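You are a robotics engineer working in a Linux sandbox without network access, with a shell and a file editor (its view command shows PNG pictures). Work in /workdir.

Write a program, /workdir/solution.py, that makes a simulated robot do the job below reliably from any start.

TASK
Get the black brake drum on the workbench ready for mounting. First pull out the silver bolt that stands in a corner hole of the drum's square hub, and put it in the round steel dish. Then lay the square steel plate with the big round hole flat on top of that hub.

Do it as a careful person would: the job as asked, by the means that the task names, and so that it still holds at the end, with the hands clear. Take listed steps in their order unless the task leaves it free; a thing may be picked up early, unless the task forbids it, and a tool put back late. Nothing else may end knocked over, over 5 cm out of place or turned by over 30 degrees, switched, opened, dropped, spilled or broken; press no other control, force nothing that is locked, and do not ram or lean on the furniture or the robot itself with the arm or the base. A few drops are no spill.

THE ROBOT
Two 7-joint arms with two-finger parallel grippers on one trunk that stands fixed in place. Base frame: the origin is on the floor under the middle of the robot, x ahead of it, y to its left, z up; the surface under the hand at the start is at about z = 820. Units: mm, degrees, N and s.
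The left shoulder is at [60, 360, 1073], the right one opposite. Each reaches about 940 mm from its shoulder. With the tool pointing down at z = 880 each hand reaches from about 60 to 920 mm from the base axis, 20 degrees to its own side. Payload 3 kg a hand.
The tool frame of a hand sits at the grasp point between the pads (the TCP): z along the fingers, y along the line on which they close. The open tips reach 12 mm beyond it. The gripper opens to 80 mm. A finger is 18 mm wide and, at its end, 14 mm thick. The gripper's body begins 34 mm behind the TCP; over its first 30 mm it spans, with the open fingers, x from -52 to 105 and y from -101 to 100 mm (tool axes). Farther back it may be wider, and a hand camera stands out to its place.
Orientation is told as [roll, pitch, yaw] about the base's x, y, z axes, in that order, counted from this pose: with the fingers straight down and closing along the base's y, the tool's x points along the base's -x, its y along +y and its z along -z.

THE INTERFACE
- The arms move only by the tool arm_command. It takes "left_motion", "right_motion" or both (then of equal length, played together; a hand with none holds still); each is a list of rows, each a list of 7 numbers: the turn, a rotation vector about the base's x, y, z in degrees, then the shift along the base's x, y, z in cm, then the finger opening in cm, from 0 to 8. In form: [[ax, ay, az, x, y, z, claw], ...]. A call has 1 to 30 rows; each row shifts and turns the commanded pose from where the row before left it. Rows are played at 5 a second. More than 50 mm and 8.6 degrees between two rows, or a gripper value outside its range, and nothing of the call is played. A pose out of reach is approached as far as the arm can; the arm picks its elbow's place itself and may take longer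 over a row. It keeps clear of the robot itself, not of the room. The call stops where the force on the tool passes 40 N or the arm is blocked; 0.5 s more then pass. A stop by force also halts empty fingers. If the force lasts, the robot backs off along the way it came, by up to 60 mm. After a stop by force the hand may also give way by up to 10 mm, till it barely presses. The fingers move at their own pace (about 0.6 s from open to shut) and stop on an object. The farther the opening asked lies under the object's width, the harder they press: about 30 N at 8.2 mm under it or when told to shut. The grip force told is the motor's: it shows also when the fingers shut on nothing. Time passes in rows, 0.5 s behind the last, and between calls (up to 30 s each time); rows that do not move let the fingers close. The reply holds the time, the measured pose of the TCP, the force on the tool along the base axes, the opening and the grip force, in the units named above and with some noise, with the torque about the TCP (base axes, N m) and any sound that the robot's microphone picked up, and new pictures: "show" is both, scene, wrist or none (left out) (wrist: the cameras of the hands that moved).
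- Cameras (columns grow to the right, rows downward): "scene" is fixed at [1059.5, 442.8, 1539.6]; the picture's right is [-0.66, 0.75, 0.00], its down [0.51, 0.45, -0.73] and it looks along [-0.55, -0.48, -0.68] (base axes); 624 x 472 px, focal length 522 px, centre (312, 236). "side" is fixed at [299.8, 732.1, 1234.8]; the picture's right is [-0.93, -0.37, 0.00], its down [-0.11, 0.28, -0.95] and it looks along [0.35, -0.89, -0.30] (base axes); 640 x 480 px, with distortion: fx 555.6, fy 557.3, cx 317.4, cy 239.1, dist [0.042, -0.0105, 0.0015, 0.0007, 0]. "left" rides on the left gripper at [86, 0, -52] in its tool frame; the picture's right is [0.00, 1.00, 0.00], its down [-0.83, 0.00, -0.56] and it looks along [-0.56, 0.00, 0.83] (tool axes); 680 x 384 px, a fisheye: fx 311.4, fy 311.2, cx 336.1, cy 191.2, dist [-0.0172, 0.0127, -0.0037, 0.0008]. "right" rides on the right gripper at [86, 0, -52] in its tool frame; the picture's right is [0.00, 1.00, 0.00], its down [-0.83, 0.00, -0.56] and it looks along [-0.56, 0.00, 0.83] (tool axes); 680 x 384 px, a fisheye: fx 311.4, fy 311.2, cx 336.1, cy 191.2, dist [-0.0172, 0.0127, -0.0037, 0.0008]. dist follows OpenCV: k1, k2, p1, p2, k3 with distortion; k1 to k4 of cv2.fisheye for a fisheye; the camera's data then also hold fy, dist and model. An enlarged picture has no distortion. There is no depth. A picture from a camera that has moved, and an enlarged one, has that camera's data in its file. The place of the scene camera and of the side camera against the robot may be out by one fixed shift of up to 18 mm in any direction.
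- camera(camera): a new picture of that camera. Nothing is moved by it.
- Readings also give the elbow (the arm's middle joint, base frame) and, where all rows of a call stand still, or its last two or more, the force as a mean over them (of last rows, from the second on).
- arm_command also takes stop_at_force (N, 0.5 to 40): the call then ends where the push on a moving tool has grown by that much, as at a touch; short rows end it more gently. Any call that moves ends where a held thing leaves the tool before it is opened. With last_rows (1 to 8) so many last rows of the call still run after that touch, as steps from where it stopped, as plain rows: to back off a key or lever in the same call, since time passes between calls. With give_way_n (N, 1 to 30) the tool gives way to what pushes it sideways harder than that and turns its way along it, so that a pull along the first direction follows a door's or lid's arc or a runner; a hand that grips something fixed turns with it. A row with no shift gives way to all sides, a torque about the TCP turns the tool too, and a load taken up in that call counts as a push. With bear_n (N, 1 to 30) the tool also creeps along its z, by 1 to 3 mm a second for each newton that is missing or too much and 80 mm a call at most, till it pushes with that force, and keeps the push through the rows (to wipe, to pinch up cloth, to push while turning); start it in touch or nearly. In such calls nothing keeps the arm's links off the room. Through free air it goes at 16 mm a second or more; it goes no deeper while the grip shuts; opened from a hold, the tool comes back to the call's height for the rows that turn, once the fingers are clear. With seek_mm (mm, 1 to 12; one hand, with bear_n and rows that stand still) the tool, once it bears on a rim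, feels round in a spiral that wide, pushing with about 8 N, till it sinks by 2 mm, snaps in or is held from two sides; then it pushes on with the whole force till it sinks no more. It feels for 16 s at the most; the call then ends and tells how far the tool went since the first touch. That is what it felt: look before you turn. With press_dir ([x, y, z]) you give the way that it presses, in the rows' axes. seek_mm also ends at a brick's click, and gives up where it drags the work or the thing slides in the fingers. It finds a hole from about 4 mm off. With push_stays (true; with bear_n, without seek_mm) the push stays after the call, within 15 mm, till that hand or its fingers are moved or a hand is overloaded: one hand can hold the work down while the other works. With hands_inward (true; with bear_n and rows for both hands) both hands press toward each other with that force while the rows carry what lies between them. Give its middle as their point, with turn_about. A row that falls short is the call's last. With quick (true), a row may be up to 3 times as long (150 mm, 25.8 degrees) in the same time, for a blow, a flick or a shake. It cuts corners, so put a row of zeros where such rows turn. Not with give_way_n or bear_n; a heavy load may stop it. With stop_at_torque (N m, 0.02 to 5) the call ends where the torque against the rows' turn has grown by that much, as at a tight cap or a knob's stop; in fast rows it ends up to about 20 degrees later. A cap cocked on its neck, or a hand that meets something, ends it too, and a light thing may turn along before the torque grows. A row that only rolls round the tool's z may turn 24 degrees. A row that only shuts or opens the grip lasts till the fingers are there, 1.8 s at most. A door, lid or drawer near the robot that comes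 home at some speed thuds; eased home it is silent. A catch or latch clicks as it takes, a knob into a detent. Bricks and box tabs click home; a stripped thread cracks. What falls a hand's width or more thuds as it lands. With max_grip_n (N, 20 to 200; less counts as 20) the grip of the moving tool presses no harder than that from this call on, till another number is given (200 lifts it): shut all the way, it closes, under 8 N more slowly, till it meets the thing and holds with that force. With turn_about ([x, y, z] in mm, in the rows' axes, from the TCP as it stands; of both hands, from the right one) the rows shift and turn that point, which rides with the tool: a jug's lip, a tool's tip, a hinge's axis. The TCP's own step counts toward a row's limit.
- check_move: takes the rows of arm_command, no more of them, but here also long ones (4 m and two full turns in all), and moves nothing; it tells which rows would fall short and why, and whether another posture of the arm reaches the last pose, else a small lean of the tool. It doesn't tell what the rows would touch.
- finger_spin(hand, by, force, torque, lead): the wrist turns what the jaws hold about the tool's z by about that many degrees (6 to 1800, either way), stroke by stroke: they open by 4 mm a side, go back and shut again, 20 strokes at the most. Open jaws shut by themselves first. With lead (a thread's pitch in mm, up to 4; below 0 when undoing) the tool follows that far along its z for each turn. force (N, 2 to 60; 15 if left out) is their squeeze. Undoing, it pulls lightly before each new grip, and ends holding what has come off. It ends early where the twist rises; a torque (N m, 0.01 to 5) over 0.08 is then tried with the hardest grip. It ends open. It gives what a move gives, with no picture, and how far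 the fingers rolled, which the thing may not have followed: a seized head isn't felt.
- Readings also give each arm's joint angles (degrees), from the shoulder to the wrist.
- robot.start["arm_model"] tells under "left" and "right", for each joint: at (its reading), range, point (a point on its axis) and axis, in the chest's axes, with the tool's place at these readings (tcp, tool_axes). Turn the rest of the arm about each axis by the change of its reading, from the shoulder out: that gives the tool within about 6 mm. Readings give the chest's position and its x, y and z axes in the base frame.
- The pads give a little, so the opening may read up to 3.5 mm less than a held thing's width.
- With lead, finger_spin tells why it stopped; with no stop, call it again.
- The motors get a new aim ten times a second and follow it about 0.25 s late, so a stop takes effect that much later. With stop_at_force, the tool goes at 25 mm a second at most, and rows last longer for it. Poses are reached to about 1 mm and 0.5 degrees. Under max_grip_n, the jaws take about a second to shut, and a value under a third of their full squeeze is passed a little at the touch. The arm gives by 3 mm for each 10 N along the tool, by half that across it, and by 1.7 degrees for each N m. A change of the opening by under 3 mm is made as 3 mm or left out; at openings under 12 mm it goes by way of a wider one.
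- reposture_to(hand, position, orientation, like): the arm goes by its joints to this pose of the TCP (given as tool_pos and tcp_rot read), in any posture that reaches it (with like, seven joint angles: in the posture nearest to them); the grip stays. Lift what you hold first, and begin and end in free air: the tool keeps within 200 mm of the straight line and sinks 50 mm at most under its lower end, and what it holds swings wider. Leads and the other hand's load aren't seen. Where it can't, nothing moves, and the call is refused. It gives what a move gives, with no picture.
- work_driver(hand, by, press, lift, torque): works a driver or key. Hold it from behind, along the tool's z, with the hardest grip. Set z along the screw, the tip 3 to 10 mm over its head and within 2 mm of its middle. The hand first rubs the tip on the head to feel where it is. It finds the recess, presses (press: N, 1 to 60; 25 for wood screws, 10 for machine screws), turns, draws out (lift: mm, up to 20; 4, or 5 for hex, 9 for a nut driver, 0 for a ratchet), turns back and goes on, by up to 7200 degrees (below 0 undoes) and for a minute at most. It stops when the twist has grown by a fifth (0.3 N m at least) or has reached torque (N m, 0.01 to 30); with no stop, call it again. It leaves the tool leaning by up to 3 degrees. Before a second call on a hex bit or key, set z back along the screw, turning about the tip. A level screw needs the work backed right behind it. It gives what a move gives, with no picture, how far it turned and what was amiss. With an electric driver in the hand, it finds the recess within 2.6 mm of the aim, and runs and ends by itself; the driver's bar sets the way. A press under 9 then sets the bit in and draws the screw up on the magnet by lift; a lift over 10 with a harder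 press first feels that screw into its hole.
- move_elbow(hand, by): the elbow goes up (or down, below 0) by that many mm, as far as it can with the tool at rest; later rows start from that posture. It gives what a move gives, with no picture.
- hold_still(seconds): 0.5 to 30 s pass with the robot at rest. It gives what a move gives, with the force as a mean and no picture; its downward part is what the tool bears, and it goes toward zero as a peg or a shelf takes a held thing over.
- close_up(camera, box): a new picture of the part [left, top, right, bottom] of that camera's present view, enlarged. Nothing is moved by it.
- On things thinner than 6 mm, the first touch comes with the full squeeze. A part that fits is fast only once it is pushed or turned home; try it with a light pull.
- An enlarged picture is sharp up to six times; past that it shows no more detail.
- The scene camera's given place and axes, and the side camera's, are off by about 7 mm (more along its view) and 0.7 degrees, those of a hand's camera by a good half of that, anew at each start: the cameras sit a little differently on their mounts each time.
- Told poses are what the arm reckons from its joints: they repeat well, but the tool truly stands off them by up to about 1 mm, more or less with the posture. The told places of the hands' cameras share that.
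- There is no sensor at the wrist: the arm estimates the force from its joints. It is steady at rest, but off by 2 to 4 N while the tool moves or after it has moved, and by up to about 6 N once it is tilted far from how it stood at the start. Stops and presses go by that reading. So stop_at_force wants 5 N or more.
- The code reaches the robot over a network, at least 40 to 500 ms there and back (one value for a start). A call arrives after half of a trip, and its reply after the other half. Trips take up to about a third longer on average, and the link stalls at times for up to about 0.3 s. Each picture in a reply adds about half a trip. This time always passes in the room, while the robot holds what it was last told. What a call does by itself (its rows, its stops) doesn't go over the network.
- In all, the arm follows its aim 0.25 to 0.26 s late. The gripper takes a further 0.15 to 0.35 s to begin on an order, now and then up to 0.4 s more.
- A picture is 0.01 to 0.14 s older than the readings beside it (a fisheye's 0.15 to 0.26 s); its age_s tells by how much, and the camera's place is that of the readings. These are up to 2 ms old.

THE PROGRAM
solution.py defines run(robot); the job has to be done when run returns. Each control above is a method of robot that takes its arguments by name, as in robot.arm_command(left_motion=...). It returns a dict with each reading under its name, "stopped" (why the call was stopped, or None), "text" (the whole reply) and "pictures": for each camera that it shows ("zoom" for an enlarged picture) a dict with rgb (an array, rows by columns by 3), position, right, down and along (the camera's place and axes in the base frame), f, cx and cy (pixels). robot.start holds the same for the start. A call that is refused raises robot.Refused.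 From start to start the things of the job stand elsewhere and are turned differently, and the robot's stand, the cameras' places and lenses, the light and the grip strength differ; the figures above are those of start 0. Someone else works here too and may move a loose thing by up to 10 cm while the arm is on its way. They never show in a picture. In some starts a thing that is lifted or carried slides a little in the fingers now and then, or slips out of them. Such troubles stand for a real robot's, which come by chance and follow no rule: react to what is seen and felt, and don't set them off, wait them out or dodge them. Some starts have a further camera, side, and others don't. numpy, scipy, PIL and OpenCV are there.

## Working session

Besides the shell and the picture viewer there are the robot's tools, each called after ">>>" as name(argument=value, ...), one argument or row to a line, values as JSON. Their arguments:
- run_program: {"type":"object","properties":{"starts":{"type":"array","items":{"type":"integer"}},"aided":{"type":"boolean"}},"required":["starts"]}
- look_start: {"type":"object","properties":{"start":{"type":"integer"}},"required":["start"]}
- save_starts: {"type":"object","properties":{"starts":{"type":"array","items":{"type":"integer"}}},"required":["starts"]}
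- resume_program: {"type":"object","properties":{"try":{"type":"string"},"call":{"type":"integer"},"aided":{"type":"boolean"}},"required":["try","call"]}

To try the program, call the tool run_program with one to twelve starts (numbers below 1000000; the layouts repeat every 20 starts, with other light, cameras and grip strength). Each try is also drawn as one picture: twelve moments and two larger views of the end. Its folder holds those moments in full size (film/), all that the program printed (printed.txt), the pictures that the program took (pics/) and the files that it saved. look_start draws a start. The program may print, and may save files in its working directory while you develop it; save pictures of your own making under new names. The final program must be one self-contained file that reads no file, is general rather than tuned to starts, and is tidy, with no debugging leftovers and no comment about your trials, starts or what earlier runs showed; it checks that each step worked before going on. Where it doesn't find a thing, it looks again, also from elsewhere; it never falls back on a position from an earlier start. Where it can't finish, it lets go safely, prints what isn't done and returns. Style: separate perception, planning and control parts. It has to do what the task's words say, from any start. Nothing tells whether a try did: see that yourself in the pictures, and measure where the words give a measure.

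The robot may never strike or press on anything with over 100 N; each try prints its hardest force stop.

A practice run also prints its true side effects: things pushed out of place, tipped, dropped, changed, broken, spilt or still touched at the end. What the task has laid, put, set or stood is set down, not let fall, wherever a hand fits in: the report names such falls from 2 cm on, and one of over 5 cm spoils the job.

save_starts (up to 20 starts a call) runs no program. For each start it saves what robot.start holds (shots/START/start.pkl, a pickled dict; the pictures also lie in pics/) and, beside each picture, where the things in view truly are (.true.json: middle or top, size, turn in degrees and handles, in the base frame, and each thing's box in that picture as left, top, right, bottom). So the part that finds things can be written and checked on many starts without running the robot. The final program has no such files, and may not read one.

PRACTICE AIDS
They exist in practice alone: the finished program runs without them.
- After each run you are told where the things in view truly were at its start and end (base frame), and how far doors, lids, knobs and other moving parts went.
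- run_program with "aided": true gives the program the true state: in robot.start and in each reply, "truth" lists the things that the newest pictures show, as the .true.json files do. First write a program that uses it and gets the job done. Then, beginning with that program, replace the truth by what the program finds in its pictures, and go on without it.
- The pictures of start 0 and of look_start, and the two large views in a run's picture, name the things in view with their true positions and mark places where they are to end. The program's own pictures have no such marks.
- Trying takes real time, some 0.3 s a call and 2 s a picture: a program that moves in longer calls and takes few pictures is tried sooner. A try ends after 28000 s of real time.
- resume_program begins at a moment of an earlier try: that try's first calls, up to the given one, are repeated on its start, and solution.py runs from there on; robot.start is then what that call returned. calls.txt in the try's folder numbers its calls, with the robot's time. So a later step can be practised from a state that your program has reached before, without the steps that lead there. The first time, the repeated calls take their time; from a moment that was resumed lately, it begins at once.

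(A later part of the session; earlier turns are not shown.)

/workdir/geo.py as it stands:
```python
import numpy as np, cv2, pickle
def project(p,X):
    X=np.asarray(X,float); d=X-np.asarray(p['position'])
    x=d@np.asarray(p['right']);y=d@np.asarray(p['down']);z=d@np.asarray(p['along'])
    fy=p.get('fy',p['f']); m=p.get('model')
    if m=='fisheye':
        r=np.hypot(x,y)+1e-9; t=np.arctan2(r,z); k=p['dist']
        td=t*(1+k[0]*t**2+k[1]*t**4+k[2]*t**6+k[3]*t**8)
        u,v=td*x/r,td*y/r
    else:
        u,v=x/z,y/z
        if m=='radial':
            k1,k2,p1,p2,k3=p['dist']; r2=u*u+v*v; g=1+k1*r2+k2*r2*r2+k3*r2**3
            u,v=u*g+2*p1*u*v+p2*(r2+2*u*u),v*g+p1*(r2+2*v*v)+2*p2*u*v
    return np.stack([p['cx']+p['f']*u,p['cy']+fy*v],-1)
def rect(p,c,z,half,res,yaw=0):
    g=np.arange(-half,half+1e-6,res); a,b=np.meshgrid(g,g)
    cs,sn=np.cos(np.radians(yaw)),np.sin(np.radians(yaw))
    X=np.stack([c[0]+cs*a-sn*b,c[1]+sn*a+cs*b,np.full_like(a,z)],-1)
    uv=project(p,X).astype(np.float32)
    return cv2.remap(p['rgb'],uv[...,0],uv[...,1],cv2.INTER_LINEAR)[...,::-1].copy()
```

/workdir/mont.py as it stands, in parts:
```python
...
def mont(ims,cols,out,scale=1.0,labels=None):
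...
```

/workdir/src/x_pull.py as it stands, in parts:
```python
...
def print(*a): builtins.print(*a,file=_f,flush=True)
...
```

```bash
cd /workdir; for d in runs/009_*; do echo $d; cut -c1-150 $d/dbg.txt; done
```

```text
runs/009_start1
   17 bolt grip False right [ 747.9 -293.6  965.9] [-45. -20.] Fz 1.1 w 15.6
[[750.0, -296.0, 940.0], 159.0, 0]
   20 pull True [[750.0, -296.0, 952.0], 153.0, 0] right [ 748.3 -294.3  979.1] [-45. -20.] Fz 1.3 w 15.3
   22 pull True [[750.0, -296.0, 952.0], 135.0, 0] right [ 748.3 -294.1  979.6] [-45. -20.] Fz -1.7 w 13.8
   27 pull True [[750.0, -296.0, 952.0], 155.0, 0] right [ 747.5 -294.8  979.8] [-25. -20.] Fz -3.6 w 13.8
   33 pull False [[750.0, -295.0, 965.0], 175.0, 2] right [ 748.2 -293.6  993. ] [ -5. -20.] Fz -2.7 w 13.8
runs/009_start10
   22 bolt grip False left [467.6 419.7 966.4] [-172.  -20.] Fz 1.7 w 13.9
[[463.0, 419.0, 940.0], 67.0, 1]
   25 pull True [[464.0, 418.0, 952.0], 67.0, 0] left [468.8 419.  977.1] [-172.  -20.] Fz 0.2 w 13.9
   29 pull False [[464.0, 418.0, 967.0], 67.0, 0] left [469.3 418.8 993.1] [-172.  -20.] Fz -0.6 w 13.9
runs/009_start11
   17 bolt grip False left [547.7 268.4 966. ] [ 19. -20.] Fz -1.7 w 14.4
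[[551.0, 269.0, 940.0], -98.0, 1]
   20 pull True [[552.0, 270.0, 952.0], -101.0, 0] left [548.7 268.3 978.3] [ 19. -20.] Fz 0.4 w 14.1
   22 pull True [[552.0, 270.0, 952.0], -101.0, 0] left [548.8 268.3 978.3] [ 19. -20.] Fz -3.8 w 14.1
   28 pull False [[552.0, 271.0, 966.0], -80.0, 1] left [548.9 268.5 992.6] [ 39. -20.] Fz -2.9 w 14.1
runs/009_start18
   21 bolt grip False right [ 807.8 -189.5  966.5] [-37. -20.] Fz -0.7 w 15.6
[[810.0, -191.0, 940.0], 163.0, 1]
   24 pull True [[810.0, -192.0, 952.0], 140.0, 0] right [ 807.7 -190.8  979.3] [-38. -20.] Fz 0.4 w 14.0
   28 pull True [[810.0, -192.0, 952.0], 142.0, 0] right [ 807.7 -190.6  979.5] [-37. -20.] Fz -2.8 w 13.6
   34 pull True [[810.0, -192.0, 952.0], 162.0, 0] right [ 807.1 -191.5  979.6] [-18. -20.] Fz -2.4 w 13.6
   42 pull False [[811.0, -189.0, 964.0], -177.0, 2] right [ 808.4 -188.7  992.2] [  3. -20.] Fz -1.6 w 13.6
runs/009_start2
   18 bolt grip False right [705.5 -90.5 966.3] [ 23. -20.] Fz 0.2 w 15.5
[[708.0, -90.0, 940.0], -136.0, 2]
   23 pull True [[709.0, -89.0, 952.0], -159.0, 0] right [705.6 -89.6 978.2] [ 23. -20.] Fz 0.3 w 14.0
   26 pull True [[709.0, -89.0, 952.0], -159.0, 0] right [705.6 -89.6 978.2] [ 23. -20.] Fz -1.2 w 14.0
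   31 pull True [[709.0, -89.0, 952.0], -139.0, 0] right [705.8 -90.5 978.3] [ 43. -20.] Fz -3.1 w 14.0
   38 pull False [[707.0, -89.0, 966.0], -119.0, 1] right [705.4 -90.2 992.5] [ 63. -20.] Fz 0.8 w 14.0
runs/009_start6
   16 bolt grip False left [667.9 321.6 966.1] [-34. -10.] Fz 0.2 w 15.7
[[669.0, 321.0, 940.0], 1.0, 0]
   19 pull True [[670.0, 321.0, 952.0], 3.0, 0] left [668.8 321.8 978.7] [-34. -10.] Fz 0.5 w 15.4
   22 pull False [[669.0, 321.0, 964.0], 3.0, 0] left [667.8 321.7 990.4] [-34. -10.] Fz -2.4 w 15.4
```

>>> save_starts(
  starts=[20,21,22,23,24,25,26,27,28,29,30,31,32,33,34,35,36,37,38,39],
)

```text
shots/20: start.pkl, pics/000_scene.true.json, pics/000_right.true.json, pics/000_left.true.json, pics/000_side.true.json
shots/21: start.pkl, pics/000_scene.true.json, pics/000_right.true.json, pics/000_left.true.json, pics/000_side.true.json
shots/22: start.pkl, pics/000_scene.true.json, pics/000_right.true.json, pics/000_left.true.json, pics/000_side.true.json
shots/23: start.pkl, pics/000_scene.true.json, pics/000_right.true.json, pics/000_left.true.json, pics/000_side.true.json
shots/24: start.pkl, pics/000_scene.true.json, pics/000_right.true.json, pics/000_left.true.json, pics/000_side.true.json
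shots/25: start.pkl, pics/000_scene.true.json, pics/000_right.true.json, pics/000_left.true.json, pics/000_side.true.json
shots/26: start.pkl, pics/000_scene.true.json, pics/000_right.true.json, pics/000_left.true.json, pics/000_side.true.json
shots/27: start.pkl, pics/000_scene.true.json, pics/000_right.true.json, pics/000_left.true.json, pics/000_side.true.json
shots/28: start.pkl, pics/000_scene.true.json, pics/000_right.true.json, pics/000_left.true.json, pics/000_side.true.json
shots/29: start.pkl, pics/000_scene.true.json, pics/000_right.true.json, pics/000_left.true.json, pics/000_side.true.json
shots/30: start.pkl, pics/000_scene.true.json, pics/000_right.true.json, pics/000_left.true.json, pics/000_side.true.json
shots/31: start.pkl, pics/000_scene.true.json, pics/000_right.true.json, pics/000_left.true.json, pics/000_side.true.json
shots/32: start.pkl, pics/000_scene.true.json, pics/000_right.true.json, pics/000_left.true.json, pics/000_side.true.json
shots/33: start.pkl, pics/000_scene.true.json, pics/000_right.true.json, pics/000_left.true.json, pics/000_side.true.json
shots/34: start.pkl, pics/000_scene.true.json, pics/000_right.true.json, pics/000_left.true.json, pics/000_side.true.json
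shots/35: start.pkl, pics/000_scene.true.json, pics/000_right.true.json, pics/000_left.true.json, pics/000_side.true.json
shots/36: start.pkl, pics/000_scene.true.json, pics/000_right.true.json, pics/000_left.true.json, pics/000_side.true.json
shots/37: start.pkl, pics/000_scene.true.json, pics/000_right.true.json, pics/000_left.true.json, pics/000_side.true.json
shots/38: start.pkl, pics/000_scene.true.json, pics/000_right.true.json, pics/000_left.true.json, pics/000_side.true.json
shots/39: start.pkl, pics/000_scene.true.json, pics/000_right.true.json, pics/000_left.true.json, pics/000_side.true.json
```

>>> save_starts(
  starts=[40,41,42,43,44,45,46,47,48,49,50,51,52,53,54,55,56,57,58,59],
)

```text
shots/40: start.pkl, pics/000_scene.true.json, pics/000_right.true.json, pics/000_left.true.json, pics/000_side.true.json
shots/41: start.pkl, pics/000_scene.true.json, pics/000_right.true.json, pics/000_left.true.json, pics/000_side.true.json
shots/42: start.pkl, pics/000_scene.true.json, pics/000_right.true.json, pics/000_left.true.json, pics/000_side.true.json
shots/43: start.pkl, pics/000_scene.true.json, pics/000_right.true.json, pics/000_left.true.json, pics/000_side.true.json
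shots/44: start.pkl, pics/000_scene.true.json, pics/000_right.true.json, pics/000_left.true.json, pics/000_side.true.json
shots/45: start.pkl, pics/000_scene.true.json, pics/000_right.true.json, pics/000_left.true.json, pics/000_side.true.json
shots/46: start.pkl, pics/000_scene.true.json, pics/000_right.true.json, pics/000_left.true.json, pics/000_side.true.json
shots/47: start.pkl, pics/000_scene.true.json, pics/000_right.true.json, pics/000_left.true.json, pics/000_side.true.json
shots/48: start.pkl, pics/000_scene.true.json, pics/000_right.true.json, pics/000_left.true.json, pics/000_side.true.json
shots/49: start.pkl, pics/000_scene.true.json, pics/000_right.true.json, pics/000_left.true.json, pics/000_side.true.json
shots/50: start.pkl, pics/000_scene.true.json, pics/000_right.true.json, pics/000_left.true.json, pics/000_side.true.json
shots/51: start.pkl, pics/000_scene.true.json, pics/000_right.true.json, pics/000_left.true.json, pics/000_side.true.json
shots/52: start.pkl, pics/000_scene.true.json, pics/000_right.true.json, pics/000_left.true.json, pics/000_side.true.json
shots/53: start.pkl, pics/000_scene.true.json, pics/000_right.true.json, pics/000_left.true.json, pics/000_side.true.json
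shots/54: start.pkl, pics/000_scene.true.json, pics/000_right.true.json, pics/000_left.true.json, pics/000_side.true.json
shots/55: start.pkl, pics/000_scene.true.json, pics/000_right.true.json, pics/000_left.true.json, pics/000_side.true.json
shots/56: start.pkl, pics/000_scene.true.json, pics/000_right.true.json, pics/000_left.true.json, pics/000_side.true.json
shots/57: start.pkl, pics/000_scene.true.json, pics/000_right.true.json, pics/000_left.true.json, pics/000_side.true.json
shots/58: start.pkl, pics/000_scene.true.json, pics/000_right.true.json, pics/000_left.true.json, pics/000_side.true.json
shots/59: start.pkl, pics/000_scene.true.json, pics/000_right.true.json, pics/000_left.true.json, pics/000_side.true.json
```

```bash
cd /workdir; python3 -c "
from geo import *; from mont import mont
L=pickle.load(open('runs/007_start7/log.pkl','rb'))
L=[l for l in L if l['cam']!='scene']
mont([l['pic']['rgb'][...,::-1] for l in L],4,'v/a.png',0.66,[l['tag'] for l in L])
L=pickle.load(open('runs/007_start1/log.pkl','rb'))
for l in L: print(l['tag'],l['tool'] and l['tool'][0],[t['centre'] for t in l['truth'] if 'plate' in t['name']])
import glob
ims=[]
for f in sorted(glob.glob('runs/00[67]*/log.pkl')):
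  for l in pickle.load(open(f,'rb')):
    if l['tag']=='dish':
      c=[t['centre'] for t in l['truth'] if 'dish' in t['name']][0]
      a=rect(l['pic'],c,862,90,0.5); cv2.circle(a,(180,180),146,(0,255,0),1)
      b=rect(l['pic'],c,834,90,0.5); cv2.circle(b,(180,180),122,(0,255,0),1)
      ims.append(np.vstack([a,b]))
mont(ims,5,'v/b.png')
"
```

```text
hub [ 766.7 -342.1 1051.7] [[697.0, 173.0, 825.0]]
hub [ 767.  -341.7 1051.7] [[697.0, 173.0, 825.0]]
hub [ 767.2 -341.4 1051.9] [[697.0, 173.0, 825.0]]
hub_near [ 748.4 -294.1 1020.9] [[697.0, 173.0, 825.0]]
trouble None [[697.0, 173.0, 825.0]]
trouble [ 341.1  491.7 1222.9] [[697.0, 173.0, 825.0]]
trouble [ 747.9 -293.8 1014.2] [[697.0, 173.0, 825.0]]
trouble2 None [[697.0, 173.0, 825.0]]
scene None [[697.0, 173.0, 825.0]]
plate [693.6 133.5 940. ] [[697.0, 173.0, 825.0]]
plate [657.4 176.7 940.4] [[697.0, 173.0, 825.0]]
plate_near [696.  170.8 890.9] [[697.0, 173.0, 825.0]]
plate_gripped [694.6 171.6 835.5] [[638.0, 114.0, 825.0]]
plate_held [694.8 171.5 890.6] [[638.0, 114.0, 825.0]]
over_hub [ 780.4 -261.5  993.8] [[638.0, 114.0, 825.0]]
trouble None [[638.0, 114.0, 825.0]]
trouble [ 340.9  491.1 1223.8] [[638.0, 114.0, 825.0]]
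trouble [ 847.2 -505.1  985. ] [[638.0, 114.0, 825.0]]
```

View /workdir/v/a.png

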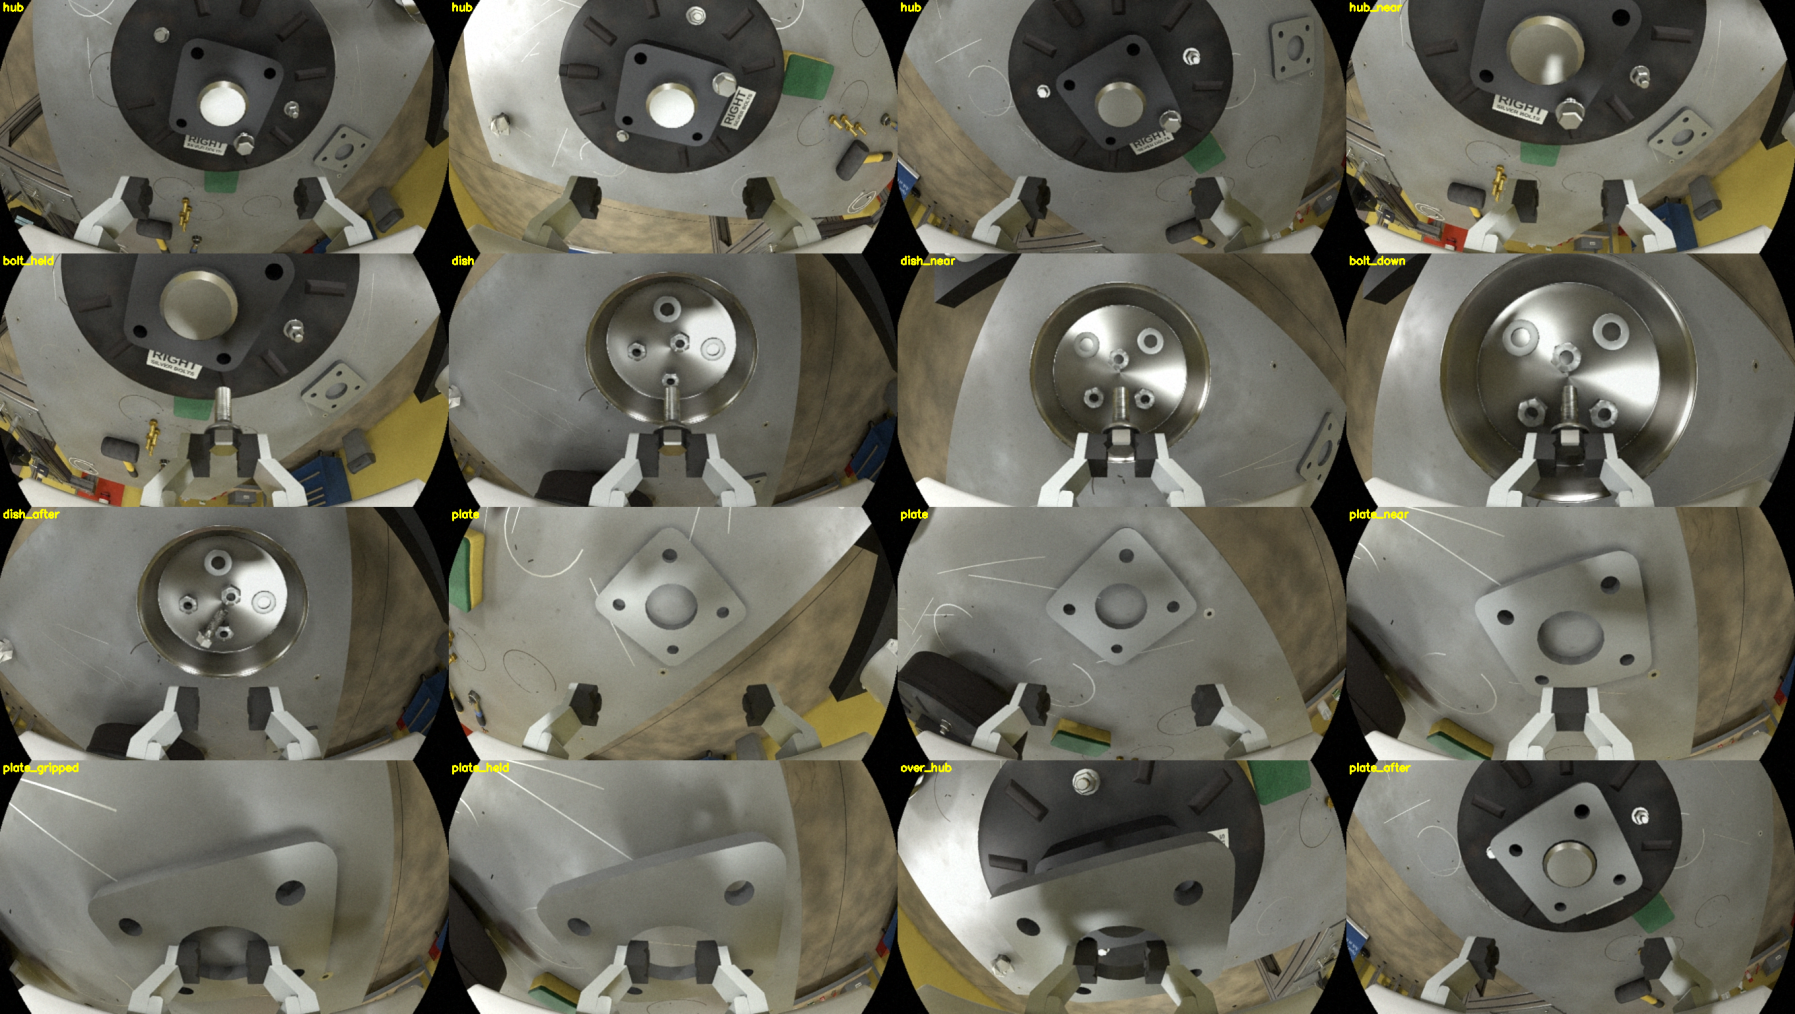

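View /workdir/v/b.png

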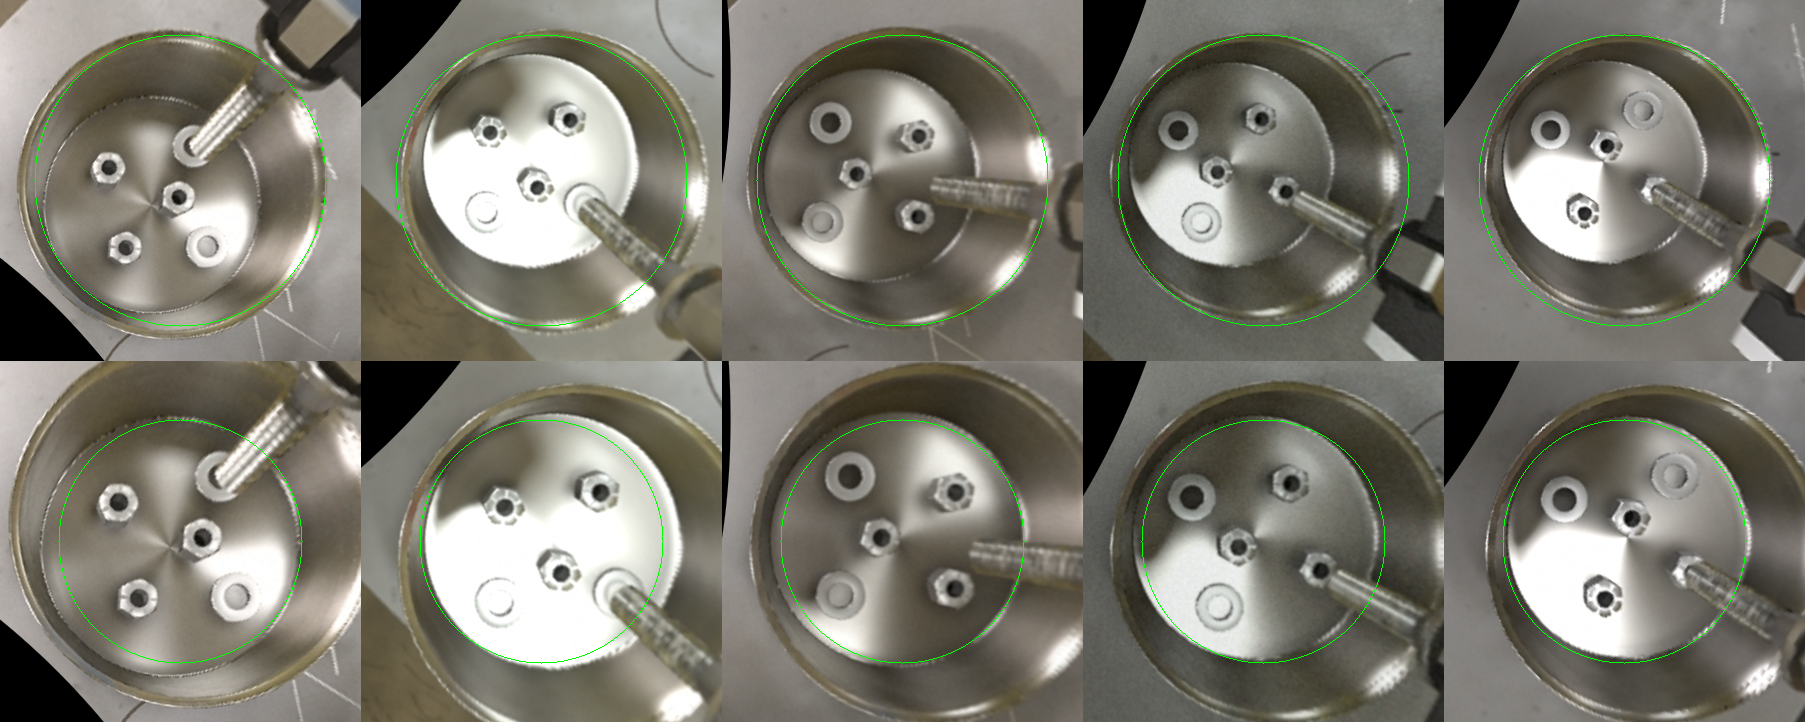

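```bash
cd /workdir; ls; ls src; cat src/a_head.py
```

```text
geo.py
mont.py
pics
runs
shots
solution.py
src
start0
tab.py
v
x1.py
x2.py
xlib.py
a_head.py
c_plan.py
d_ctl.py
x_aided.py
x_pull.py
"""Get the brake drum ready: move the silver bolt from its hub to the dish, then lay the plate on the hub.

The plate is wider than the jaws open, so it is carried by spreading both fingers inside its big hole.
Parts of this file: geometry, perception, planning, control, and the job that ties them together.
Lengths are in mm, angles in degrees and forces in N; places are in the base frame.
"""
import itertools
from dataclasses import dataclass, field, replace

import cv2
import numpy as np
from scipy import ndimage
from scipy.optimize import least_squares
from scipy.spatial.transform import Rotation

# ======================================================================================
# Geometry
# ======================================================================================

BENCH_Z = 820.0                     # as told; refined by touch

# Sizes of the parts. Heights count from the surface that a part stands on.
CORNER_HOLES = np.array([[32.0, 36.0], [-32.0, 36.0], [-32.0, -36.0], [32.0, -36.0]])
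DRUM_RADIUS, DRUM_RIM, DRUM_FITTINGS = 124.5, 92.0, 120.0
HUB_HALF, HUB_TOP = (45.0, 49.0), 122.0
BOSS_RADIUS, BOSS_TOP = 22.0, 137.0
BOLT_TOP, BOLT_LENGTH, BOLT_HEAD, SHANK_RADIUS, FLANGE_RADIUS = 140.0, 41.0, 9.0, 5.0, 10.5
PLATE_HALF, PLATE_THICK, PLATE_RADIUS, BORE_RADIUS = (52.0, 56.0), 10.0, 72.0, 23.5
DISH_RADIUS, DISH_RIM, DISH_FLOOR_RADIUS, DISH_FLOOR = 73.0, 42.0, 61.0, 14.0
CLUTTER_TOP = 55.0                  # small things that lie about on the bench

# The hand, in its tool frame.
TIP_LENGTH, FINGER_HALF_WIDTH, FINGER_THICK = 12.0, 9.0, 14.0
TOOL_DOWN = np.diag([-1.0, 1.0, -1.0])
UP = np.array([0.0, 0.0, 1.0])
SIDES = ("left", "right")


class Trouble(Exception):
    """A step did not work; the text says what was noticed."""


def turn(axis, degrees):
    return Rotation.from_euler(axis, degrees, degrees=True).as_matrix()


def heading(degrees):
    return np.array([np.cos(np.radians(degrees)), np.sin(np.radians(degrees)), 0.0])


def bearing(vector):
    return float(np.degrees(np.arctan2(vector[1], vector[0])))


def wrap(angle, period=360.0):
    return (angle + period / 2) % period - period / 2


def span(a, b):
    """Level distance between two points, or between rows of points."""
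    return np.linalg.norm(np.asarray(a)[..., :2] - np.asarray(b)[..., :2], axis=-1)


@dataclass(frozen=True)
class Pose:
    """A pose of the tool. It leans only about the line on which the fingers close, so the pads stay upright.

    The yaw is not wrapped, which keeps track of the wrist's winding. A positive tilt raises the camera.
    """
    pos: np.ndarray
    yaw: float
    tilt: float = 0.0

    @property
    def axes(self):
        return turn("yz", [self.tilt, self.yaw]) @ TOOL_DOWN

    @property
    def tip_drop(self):
        """How far the lowest corner of the finger tips lies under the TCP."""
        tilt = np.radians(self.tilt)
        return TIP_LENGTH * np.cos(tilt) + FINGER_HALF_WIDTH * abs(np.sin(tilt))

    def to_base(self, points):
        return self.pos + np.asarray(points) @ self.axes.T

    def shifted(self, shift):
        return replace(self, pos=self.pos + shift)

    def raised(self, height):
        return self.shifted(UP * height)

    def at_height(self, z):
        return self.raised(z - self.pos[2])

    def towards(self, other, share):
        return Pose(self.pos + (other.pos - self.pos) * share, self.yaw + (other.yaw - self.yaw) * share,
                    self.tilt + (other.tilt - self.tilt) * share)


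@dataclass(frozen=True)
class Place:
    """Where a part is: the middle of its underside, its axes, and how well a picture bears that out (0 to 1)."""
    pos: np.ndarray
    axes: np.ndarray = field(default_factory=lambda: np.eye(3))
    score: float = 0.0

    @property
    def yaw(self):
        return bearing(self.axes[:, 0])

    @property
    def lean(self):
        return float(np.degrees(np.arccos(np.clip(self.axes[2, 2], -1, 1))))

    def to_base(self, points):
        return self.pos + np.asarray(points) @ self.axes.T

    def above(self, height):
        return self.to_base(UP * height)

    def seen_from(self, frame):
        """This place in the frame of a tool pose or of another place."""
        return replace(self, pos=(self.pos - frame.pos) @ frame.axes, axes=frame.axes.T @ self.axes)

    def carried_by(self, frame):
        """The reverse of seen_from."""
        return replace(self, pos=frame.to_base(self.pos), axes=frame.axes @ self.axes)
```

```bash
cd /workdir; cat src/c_plan.py
```

```text
# ======================================================================================
# Planning
# ======================================================================================

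def box_points(xs, ys, zs):
    return np.array(list(itertools.product(xs, ys, zs)), float)


HAND_POINTS = np.vstack([
    box_points((-34, 0, 34), np.linspace(-102, 102, 11), (-34, -72, -110)),     # body
    box_points((-53,), (-22, 0, 22), (-34, -62, -90)),                          # box on its front
    box_points((64, 85, 106), (-20, 0, 20), (-34, -72)),                        # camera
])
WRIST_BACK, WRIST_OFFSET, LINK_RADIUS = 207.0, 88.0, 65.0
WRIST_REACH = (228.0, 706.0)        # nearest and farthest distance of the wrist from the shoulder
WINDING = {"left": (-198.0, 108.0), "right": (-108.0, 198.0)}   # yaw against the arm's own direction
HOVER, OVER_BOSS = 55.0, 22.0        # heights from which a thing is approached
BOLT_OPENING, BOLT_RELEASE, SPREAD = 34.0, 26.0, 42.0


def finger_points(opening):
    half = opening / 2
    return box_points((-FINGER_HALF_WIDTH, 0, FINGER_HALF_WIDTH),
                      (-half - FINGER_THICK, -half, half, half + FINGER_THICK), (TIP_LENGTH, 0, -16))


def post_gap(points, centre, radius, top):
    """Distance of points from an upright cylinder that stands on the bench; negative inside."""
    out, up = span(points, centre) - radius, points[:, 2] - top
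    return np.where((out > 0) & (up > 0), np.hypot(out, up), np.maximum(out, up))


@dataclass
class World:
    """What is known of the bench and the things on it."""
    bench_z: float = BENCH_Z
    drum: Place = None
    dish: Place = None
    plate: Place = None
    clutter: np.ndarray = field(default_factory=lambda: np.zeros((0, 2)))

    def gap(self, points):
        """Least distance of the points from the bench, the drum and the dish."""
        z = self.bench_z
        gaps = [points[:, 2] - z]
        if self.drum is not None:
            gaps += [post_gap(points, self.drum.pos, DRUM_RADIUS, z + DRUM_RIM + 8),
                     post_gap(points, self.drum.pos, DRUM_RADIUS - 8, z + DRUM_FITTINGS),
                     post_gap(points, self.drum.pos, np.hypot(*HUB_HALF) - 4, z + HUB_TOP),
                     post_gap(points, self.drum.pos, BOSS_RADIUS, z + BOSS_TOP)]
        if self.dish is not None:
            gaps.append(self.dish_gap(points))
        return float(np.min(gaps))

    def dish_gap(self, points):
        """The dish is hollow: a floor, and a wall that slopes out to the rim."""
        radius, height = span(points, self.dish.pos), points[:, 2] - self.bench_z
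        wall = np.interp(height, (DISH_FLOOR, DISH_RIM), (DISH_FLOOR_RADIUS, DISH_RADIUS - 2))
        beside = np.maximum(wall - radius, radius - DISH_RADIUS - 2)
        over = height - DISH_RIM
        from_wall = np.where((beside > 0) & (over > 0), np.hypot(beside, over), np.maximum(beside, over))
        return np.where(radius < wall, np.minimum(from_wall, height - DISH_FLOOR), from_wall)

    def clutter_risk(self, points):
        """How deep the points reach into the space that small things on the bench may take up."""
        low = points[points[:, 2] < self.bench_z + CLUTTER_TOP]
        if not len(low) or not len(self.clutter):
            return 0.0
        near = span(low[:, None], self.clutter[None]).min(axis=1)
        return float(np.max(np.clip(1 - near / 30, 0, 1) * (self.bench_z + CLUTTER_TOP - low[:, 2])))


class Reach:
    """A rough model of what one arm can do. It ranks poses; the robot's own check has the last word."""

    def __init__(self, side, start):
        self.side = side
        in_chest = np.array(start["arm_model"][side]["point"][0])
        self.shoulder = np.array(start["chest position"]) + in_chest @ np.array(start["chest axes"])

    def direction(self, point):
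        return bearing(np.asarray(point)[:2] - self.shoulder[:2])

    def yaws(self, point, step):
        low, high = WINDING[self.side]
        return self.direction(point) + np.arange(np.ceil(low / step), np.floor(high / step) + 1) * step

    def wrist(self, pose):
        along = pose.axes[:, 2]
        top = pose.pos - WRIST_BACK * along
        out = top - self.shoulder
        out = out - (out @ along) * along
        return top - WRIST_OFFSET * out / np.linalg.norm(out)

    def strain(self, *poses):
        """Zero for easy poses, growing near the arm's limits, and infinite past them."""
        worst = 0.0
        for pose in poses:
            distance = np.linalg.norm(self.wrist(pose) - self.shoulder)
            winding = pose.yaw - self.direction(pose.pos)
            spare = min(distance - WRIST_REACH[0], WRIST_REACH[1] - distance)
            spare_turn = min(winding - WINDING[self.side][0], WINDING[self.side][1] - winding)
            if spare < 0 or spare_turn < -1:
                return np.inf
            sideways = abs(pose.tilt * np.sin(np.radians(winding)))
            worst = max(worst, max(0, 1 - spare / 20) + max(0, 1 - spare_turn / 20) * 0.6 + sideways / 30)
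        return worst

    def crowding(self, pose, world, least=6.0):
        """Zero where hand and forearm are well clear of everything, and infinite nearer than `least`."""
        hand = pose.to_base(HAND_POINTS)
        wrist = self.wrist(pose)
        forearm = wrist + np.linspace(0, 0.5, 6)[:, None] * (self.shoulder + 150 * UP - wrist)
        gap = min(world.gap(hand), world.gap(forearm) - LINK_RADIUS)
        return np.inf if gap < least else 2 * max(0, 1 - gap / 22) + world.clutter_risk(hand) / 5

    def rest(self):
        """Where the hand waits, out of the way of the other arm and of the cameras."""
        out = 25.0 if self.side == "left" else -25.0
        return Pose(self.shoulder + 310 * heading(out) + 150 * UP, out)


def ranked(options):
    """The plans of (cost, plan) pairs, cheapest first, without the impossible ones."""
    return [plan for cost, plan in sorted(options, key=lambda option: option[0]) if np.isfinite(cost)]


def look_poses(reach, world, target, winding=0.0, height=110.0):
    """Poses that have the target in the middle of the hand camera's picture, with about the given winding."""
    options = []
    for off, tilt, back in itertools.product((0, -15, 15, -30, 30, -45, 45), (0, -12, -24, 15), (0, 40, 80, -30)):
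        yaw = reach.direction(target) + winding + off
        slant = np.degrees(np.arctan2(back + 86 * np.cos(np.radians(tilt)) - 52 * np.sin(np.radians(tilt)),
                                      height + 52 + 86 * np.sin(np.radians(tilt))))
        off_centre = abs(slant + tilt - 30)
        pose = Pose(target + height * UP - back * heading(yaw), yaw, tilt)
        while world.gap(pose.to_base(np.vstack([HAND_POINTS, finger_points(80)]))) < 35:
            pose = pose.raised(15)
        options.append((abs(off) / 30 + abs(tilt) / 30 + off_centre / 12 + slant / 30 + reach.strain(pose), pose))
    return ranked(options)


def bolt_grasps(reach, world, head):
    """Grasps of the bolt's head, whose top is at `head`. A lowered camera lets the bolt be laid down flatter later."""
    options = []
    for yaw, tilt in itertools.product(reach.yaws(head, 10), (-25, -20, -10, 0, 10, 20, 30)):
        pose = Pose(head, yaw, tilt)
        pose = pose.shifted(-(BOLT_HEAD / 2 + 0.5) * UP - (TIP_LENGTH - 5 + 0.07 * abs(tilt)) * pose.axes[:, 2])
        pose = pose.at_height(head[2] - BOLT_HEAD + 1.5 - 0.03 * abs(tilt) + pose.tip_drop)
        boss_gap = post_gap(pose.to_base(finger_points(BOLT_OPENING)), world.drum.pos, BOSS_RADIUS, np.inf).min()
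        if boss_gap > 4:
            cost = reach.strain(pose, pose.raised(HOVER)) + reach.crowding(pose, world)
            options.append((cost + abs(tilt + 20) / 25 + max(0, 1 - boss_gap / 12), pose))
    return ranked(options)


def bolt_layings(reach, world, bolt, room):
    """Poses that lay the held bolt into the dish, as flat as can be and on a free part of its floor.

    bolt: its place in the tool frame. room(points): their distance from whatever lies in the dish.
    """
    floor = world.dish.above(DISH_FLOOR)
    spots = floor + box_points(np.arange(-44, 45, 4), np.arange(-44, 45, 4), (0,))
    spots = spots[span(spots, floor) < 45]
    along, radii = np.array([-22, -12, 0, 10, 18]), np.array([4, 5, 6, FLANGE_RADIUS, 9])
    options = []
    for yaw, tilt in itertools.product(reach.yaws(floor, 15), (30, 20, 10, 0, -10)):
        hold = Pose(np.zeros(3), yaw, tilt)
        held = bolt.carried_by(hold)
        way = heading(bearing(held.axes[:, 2]))
        free = (room(spots[:, None] + along[:, None] * way) - radii).min(axis=1)
        drop = SHANK_RADIUS * np.sin(np.radians(held.lean)) if held.lean < 75 else FLANGE_RADIUS - 3
        for index in np.argsort(-free)[:6]:
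            pose = hold.shifted(spots[index] - way * BOLT_LENGTH / 2 + drop * UP - held.pos)
            if world.dish_gap(pose.to_base(finger_points(BOLT_RELEASE))).min() > 2:
                cost = reach.strain(pose, pose.raised(HOVER)) + reach.crowding(pose, world)
                options.append((cost + abs(90 - held.lean) / 25 + max(0, 9 - free[index]) / 2, pose))
    return ranked(options)


def spread_depth(tilt):
    """How deep the finger tips go into the plate's hole: little, so that the boss can enter it from below."""
    return min(6.0 + abs(tilt) / 7, PLATE_THICK - 1)


def plate_grasp(plate, yaw, tilt):
    """The pose that has the finger tips in the middle of the plate's hole."""
    pose = Pose(plate.above(PLATE_THICK), yaw, tilt)
    lean = np.radians(tilt)
    pose = pose.shifted(heading(yaw) * (TIP_LENGTH - 2) * np.sin(lean))
    return pose.raised(pose.tip_drop - spread_depth(tilt))


def pose_for_plate(held, pose, goal):
    """The pose, with the yaw and tilt of `pose`, that brings the middle of the held plate to `goal`."""
    return pose.shifted(goal - held.carried_by(pose).pos)


def plate_grasps(reach, world, plate, tilts):
    """(cost, pose) of every way in which one arm can take the plate."""
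    for yaw, tilt in itertools.product(reach.yaws(plate.pos, 10), tilts):
        pose = plate_grasp(plate, yaw, tilt)
        cost = reach.strain(pose, pose.raised(HOVER))
        if np.isfinite(cost):
            cost += reach.crowding(pose, world) + abs(tilt) / 12
        if np.isfinite(cost):
            yield cost, pose


def hub_layings(reach, world, held, grasp):
    """(cost, pose) of the ways to hold the plate over the boss with its corner holes over those of the hub."""
    twist = wrap(world.drum.yaw - held.carried_by(grasp).yaw, 180)
    for extra in (-360, -180, 0, 180, 360):
        pose = pose_for_plate(held, replace(grasp, yaw=grasp.yaw + twist + extra), world.drum.above(BOSS_TOP))
        yield reach.strain(pose, pose.raised(OVER_BOSS)) + abs(twist + extra) / 150, pose


def direct_transfers(reach, world, plate):
    """(cost, (grasp, laying)) of the ways in which one arm can bring the plate straight onto the hub."""
    for cost, grasp in plate_grasps(reach, world, plate, (0, -8, 8, -15, 15)):
        for more, laying in hub_layings(reach, world, plate.seen_from(grasp), grasp):
            if np.isfinite(more):
                yield cost + more, (grasp, laying)


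def relay_transfers(reach, reaches, world, spots):
    """(cost, (grasp, laying)) of the ways to set the plate down on one of the (cost, point) spots, from where
    some arm can bring it straight onto the hub."""
    grasps = sorted(plate_grasps(reach, world, world.plate, (0, -10, 10, -18, 18, 24, 30, 35)), key=lambda g: g[0])[:8]
    handy = []
    for cost, spot in spots:
        for other in reaches:
            easy = other.strain(Pose(spot + 30 * UP, other.direction(spot)))
            onto = min(other.strain(Pose(world.drum.above(BOSS_TOP + 40), other.direction(world.drum.pos), tilt))
                       + abs(tilt) / 10 for tilt in (0, -8, -15))
            handy.append((cost + 2 * easy + onto + span(spot, world.plate.pos) / 300, spot, other))
    for cost, spot, other in sorted(handy, key=lambda h: h[0])[:12]:
        if not np.isfinite(cost):
            break
        for first, grasp in grasps:
            held = world.plate.seen_from(grasp)
            for twist in np.arange(-90, 91, 30):
                laying = pose_for_plate(held, replace(grasp, yaw=grasp.yaw + twist), spot)
                more = reach.strain(laying, laying.raised(HOVER)) + reach.crowding(laying, world)
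                if np.isfinite(more):
                    yield cost + first + more + abs(twist) / 100, (grasp, laying)


def route(world, start, goal, load=(), gap=25.0):
    """Waypoints from start to goal: straight if that is clear, else over the top, no higher than needed."""
    points = np.vstack([HAND_POINTS, finger_points(40), *load])

    def clear(a, b):
        steps = int(max(np.linalg.norm(b.pos - a.pos) / 20, abs(b.yaw - a.yaw) / 10)) + 2
        return all(world.gap(a.towards(b, share).to_base(points)) >= gap for share in np.linspace(0, 1, steps))

    if clear(start, goal):
        return [goal]
    z = min(start.pos[2], goal.pos[2])
    while True:
        z += 10
        first, second = start.at_height(max(z, start.pos[2])), goal.at_height(max(z, goal.pos[2]))
        if clear(first, second):
            return [first, second, goal]
```

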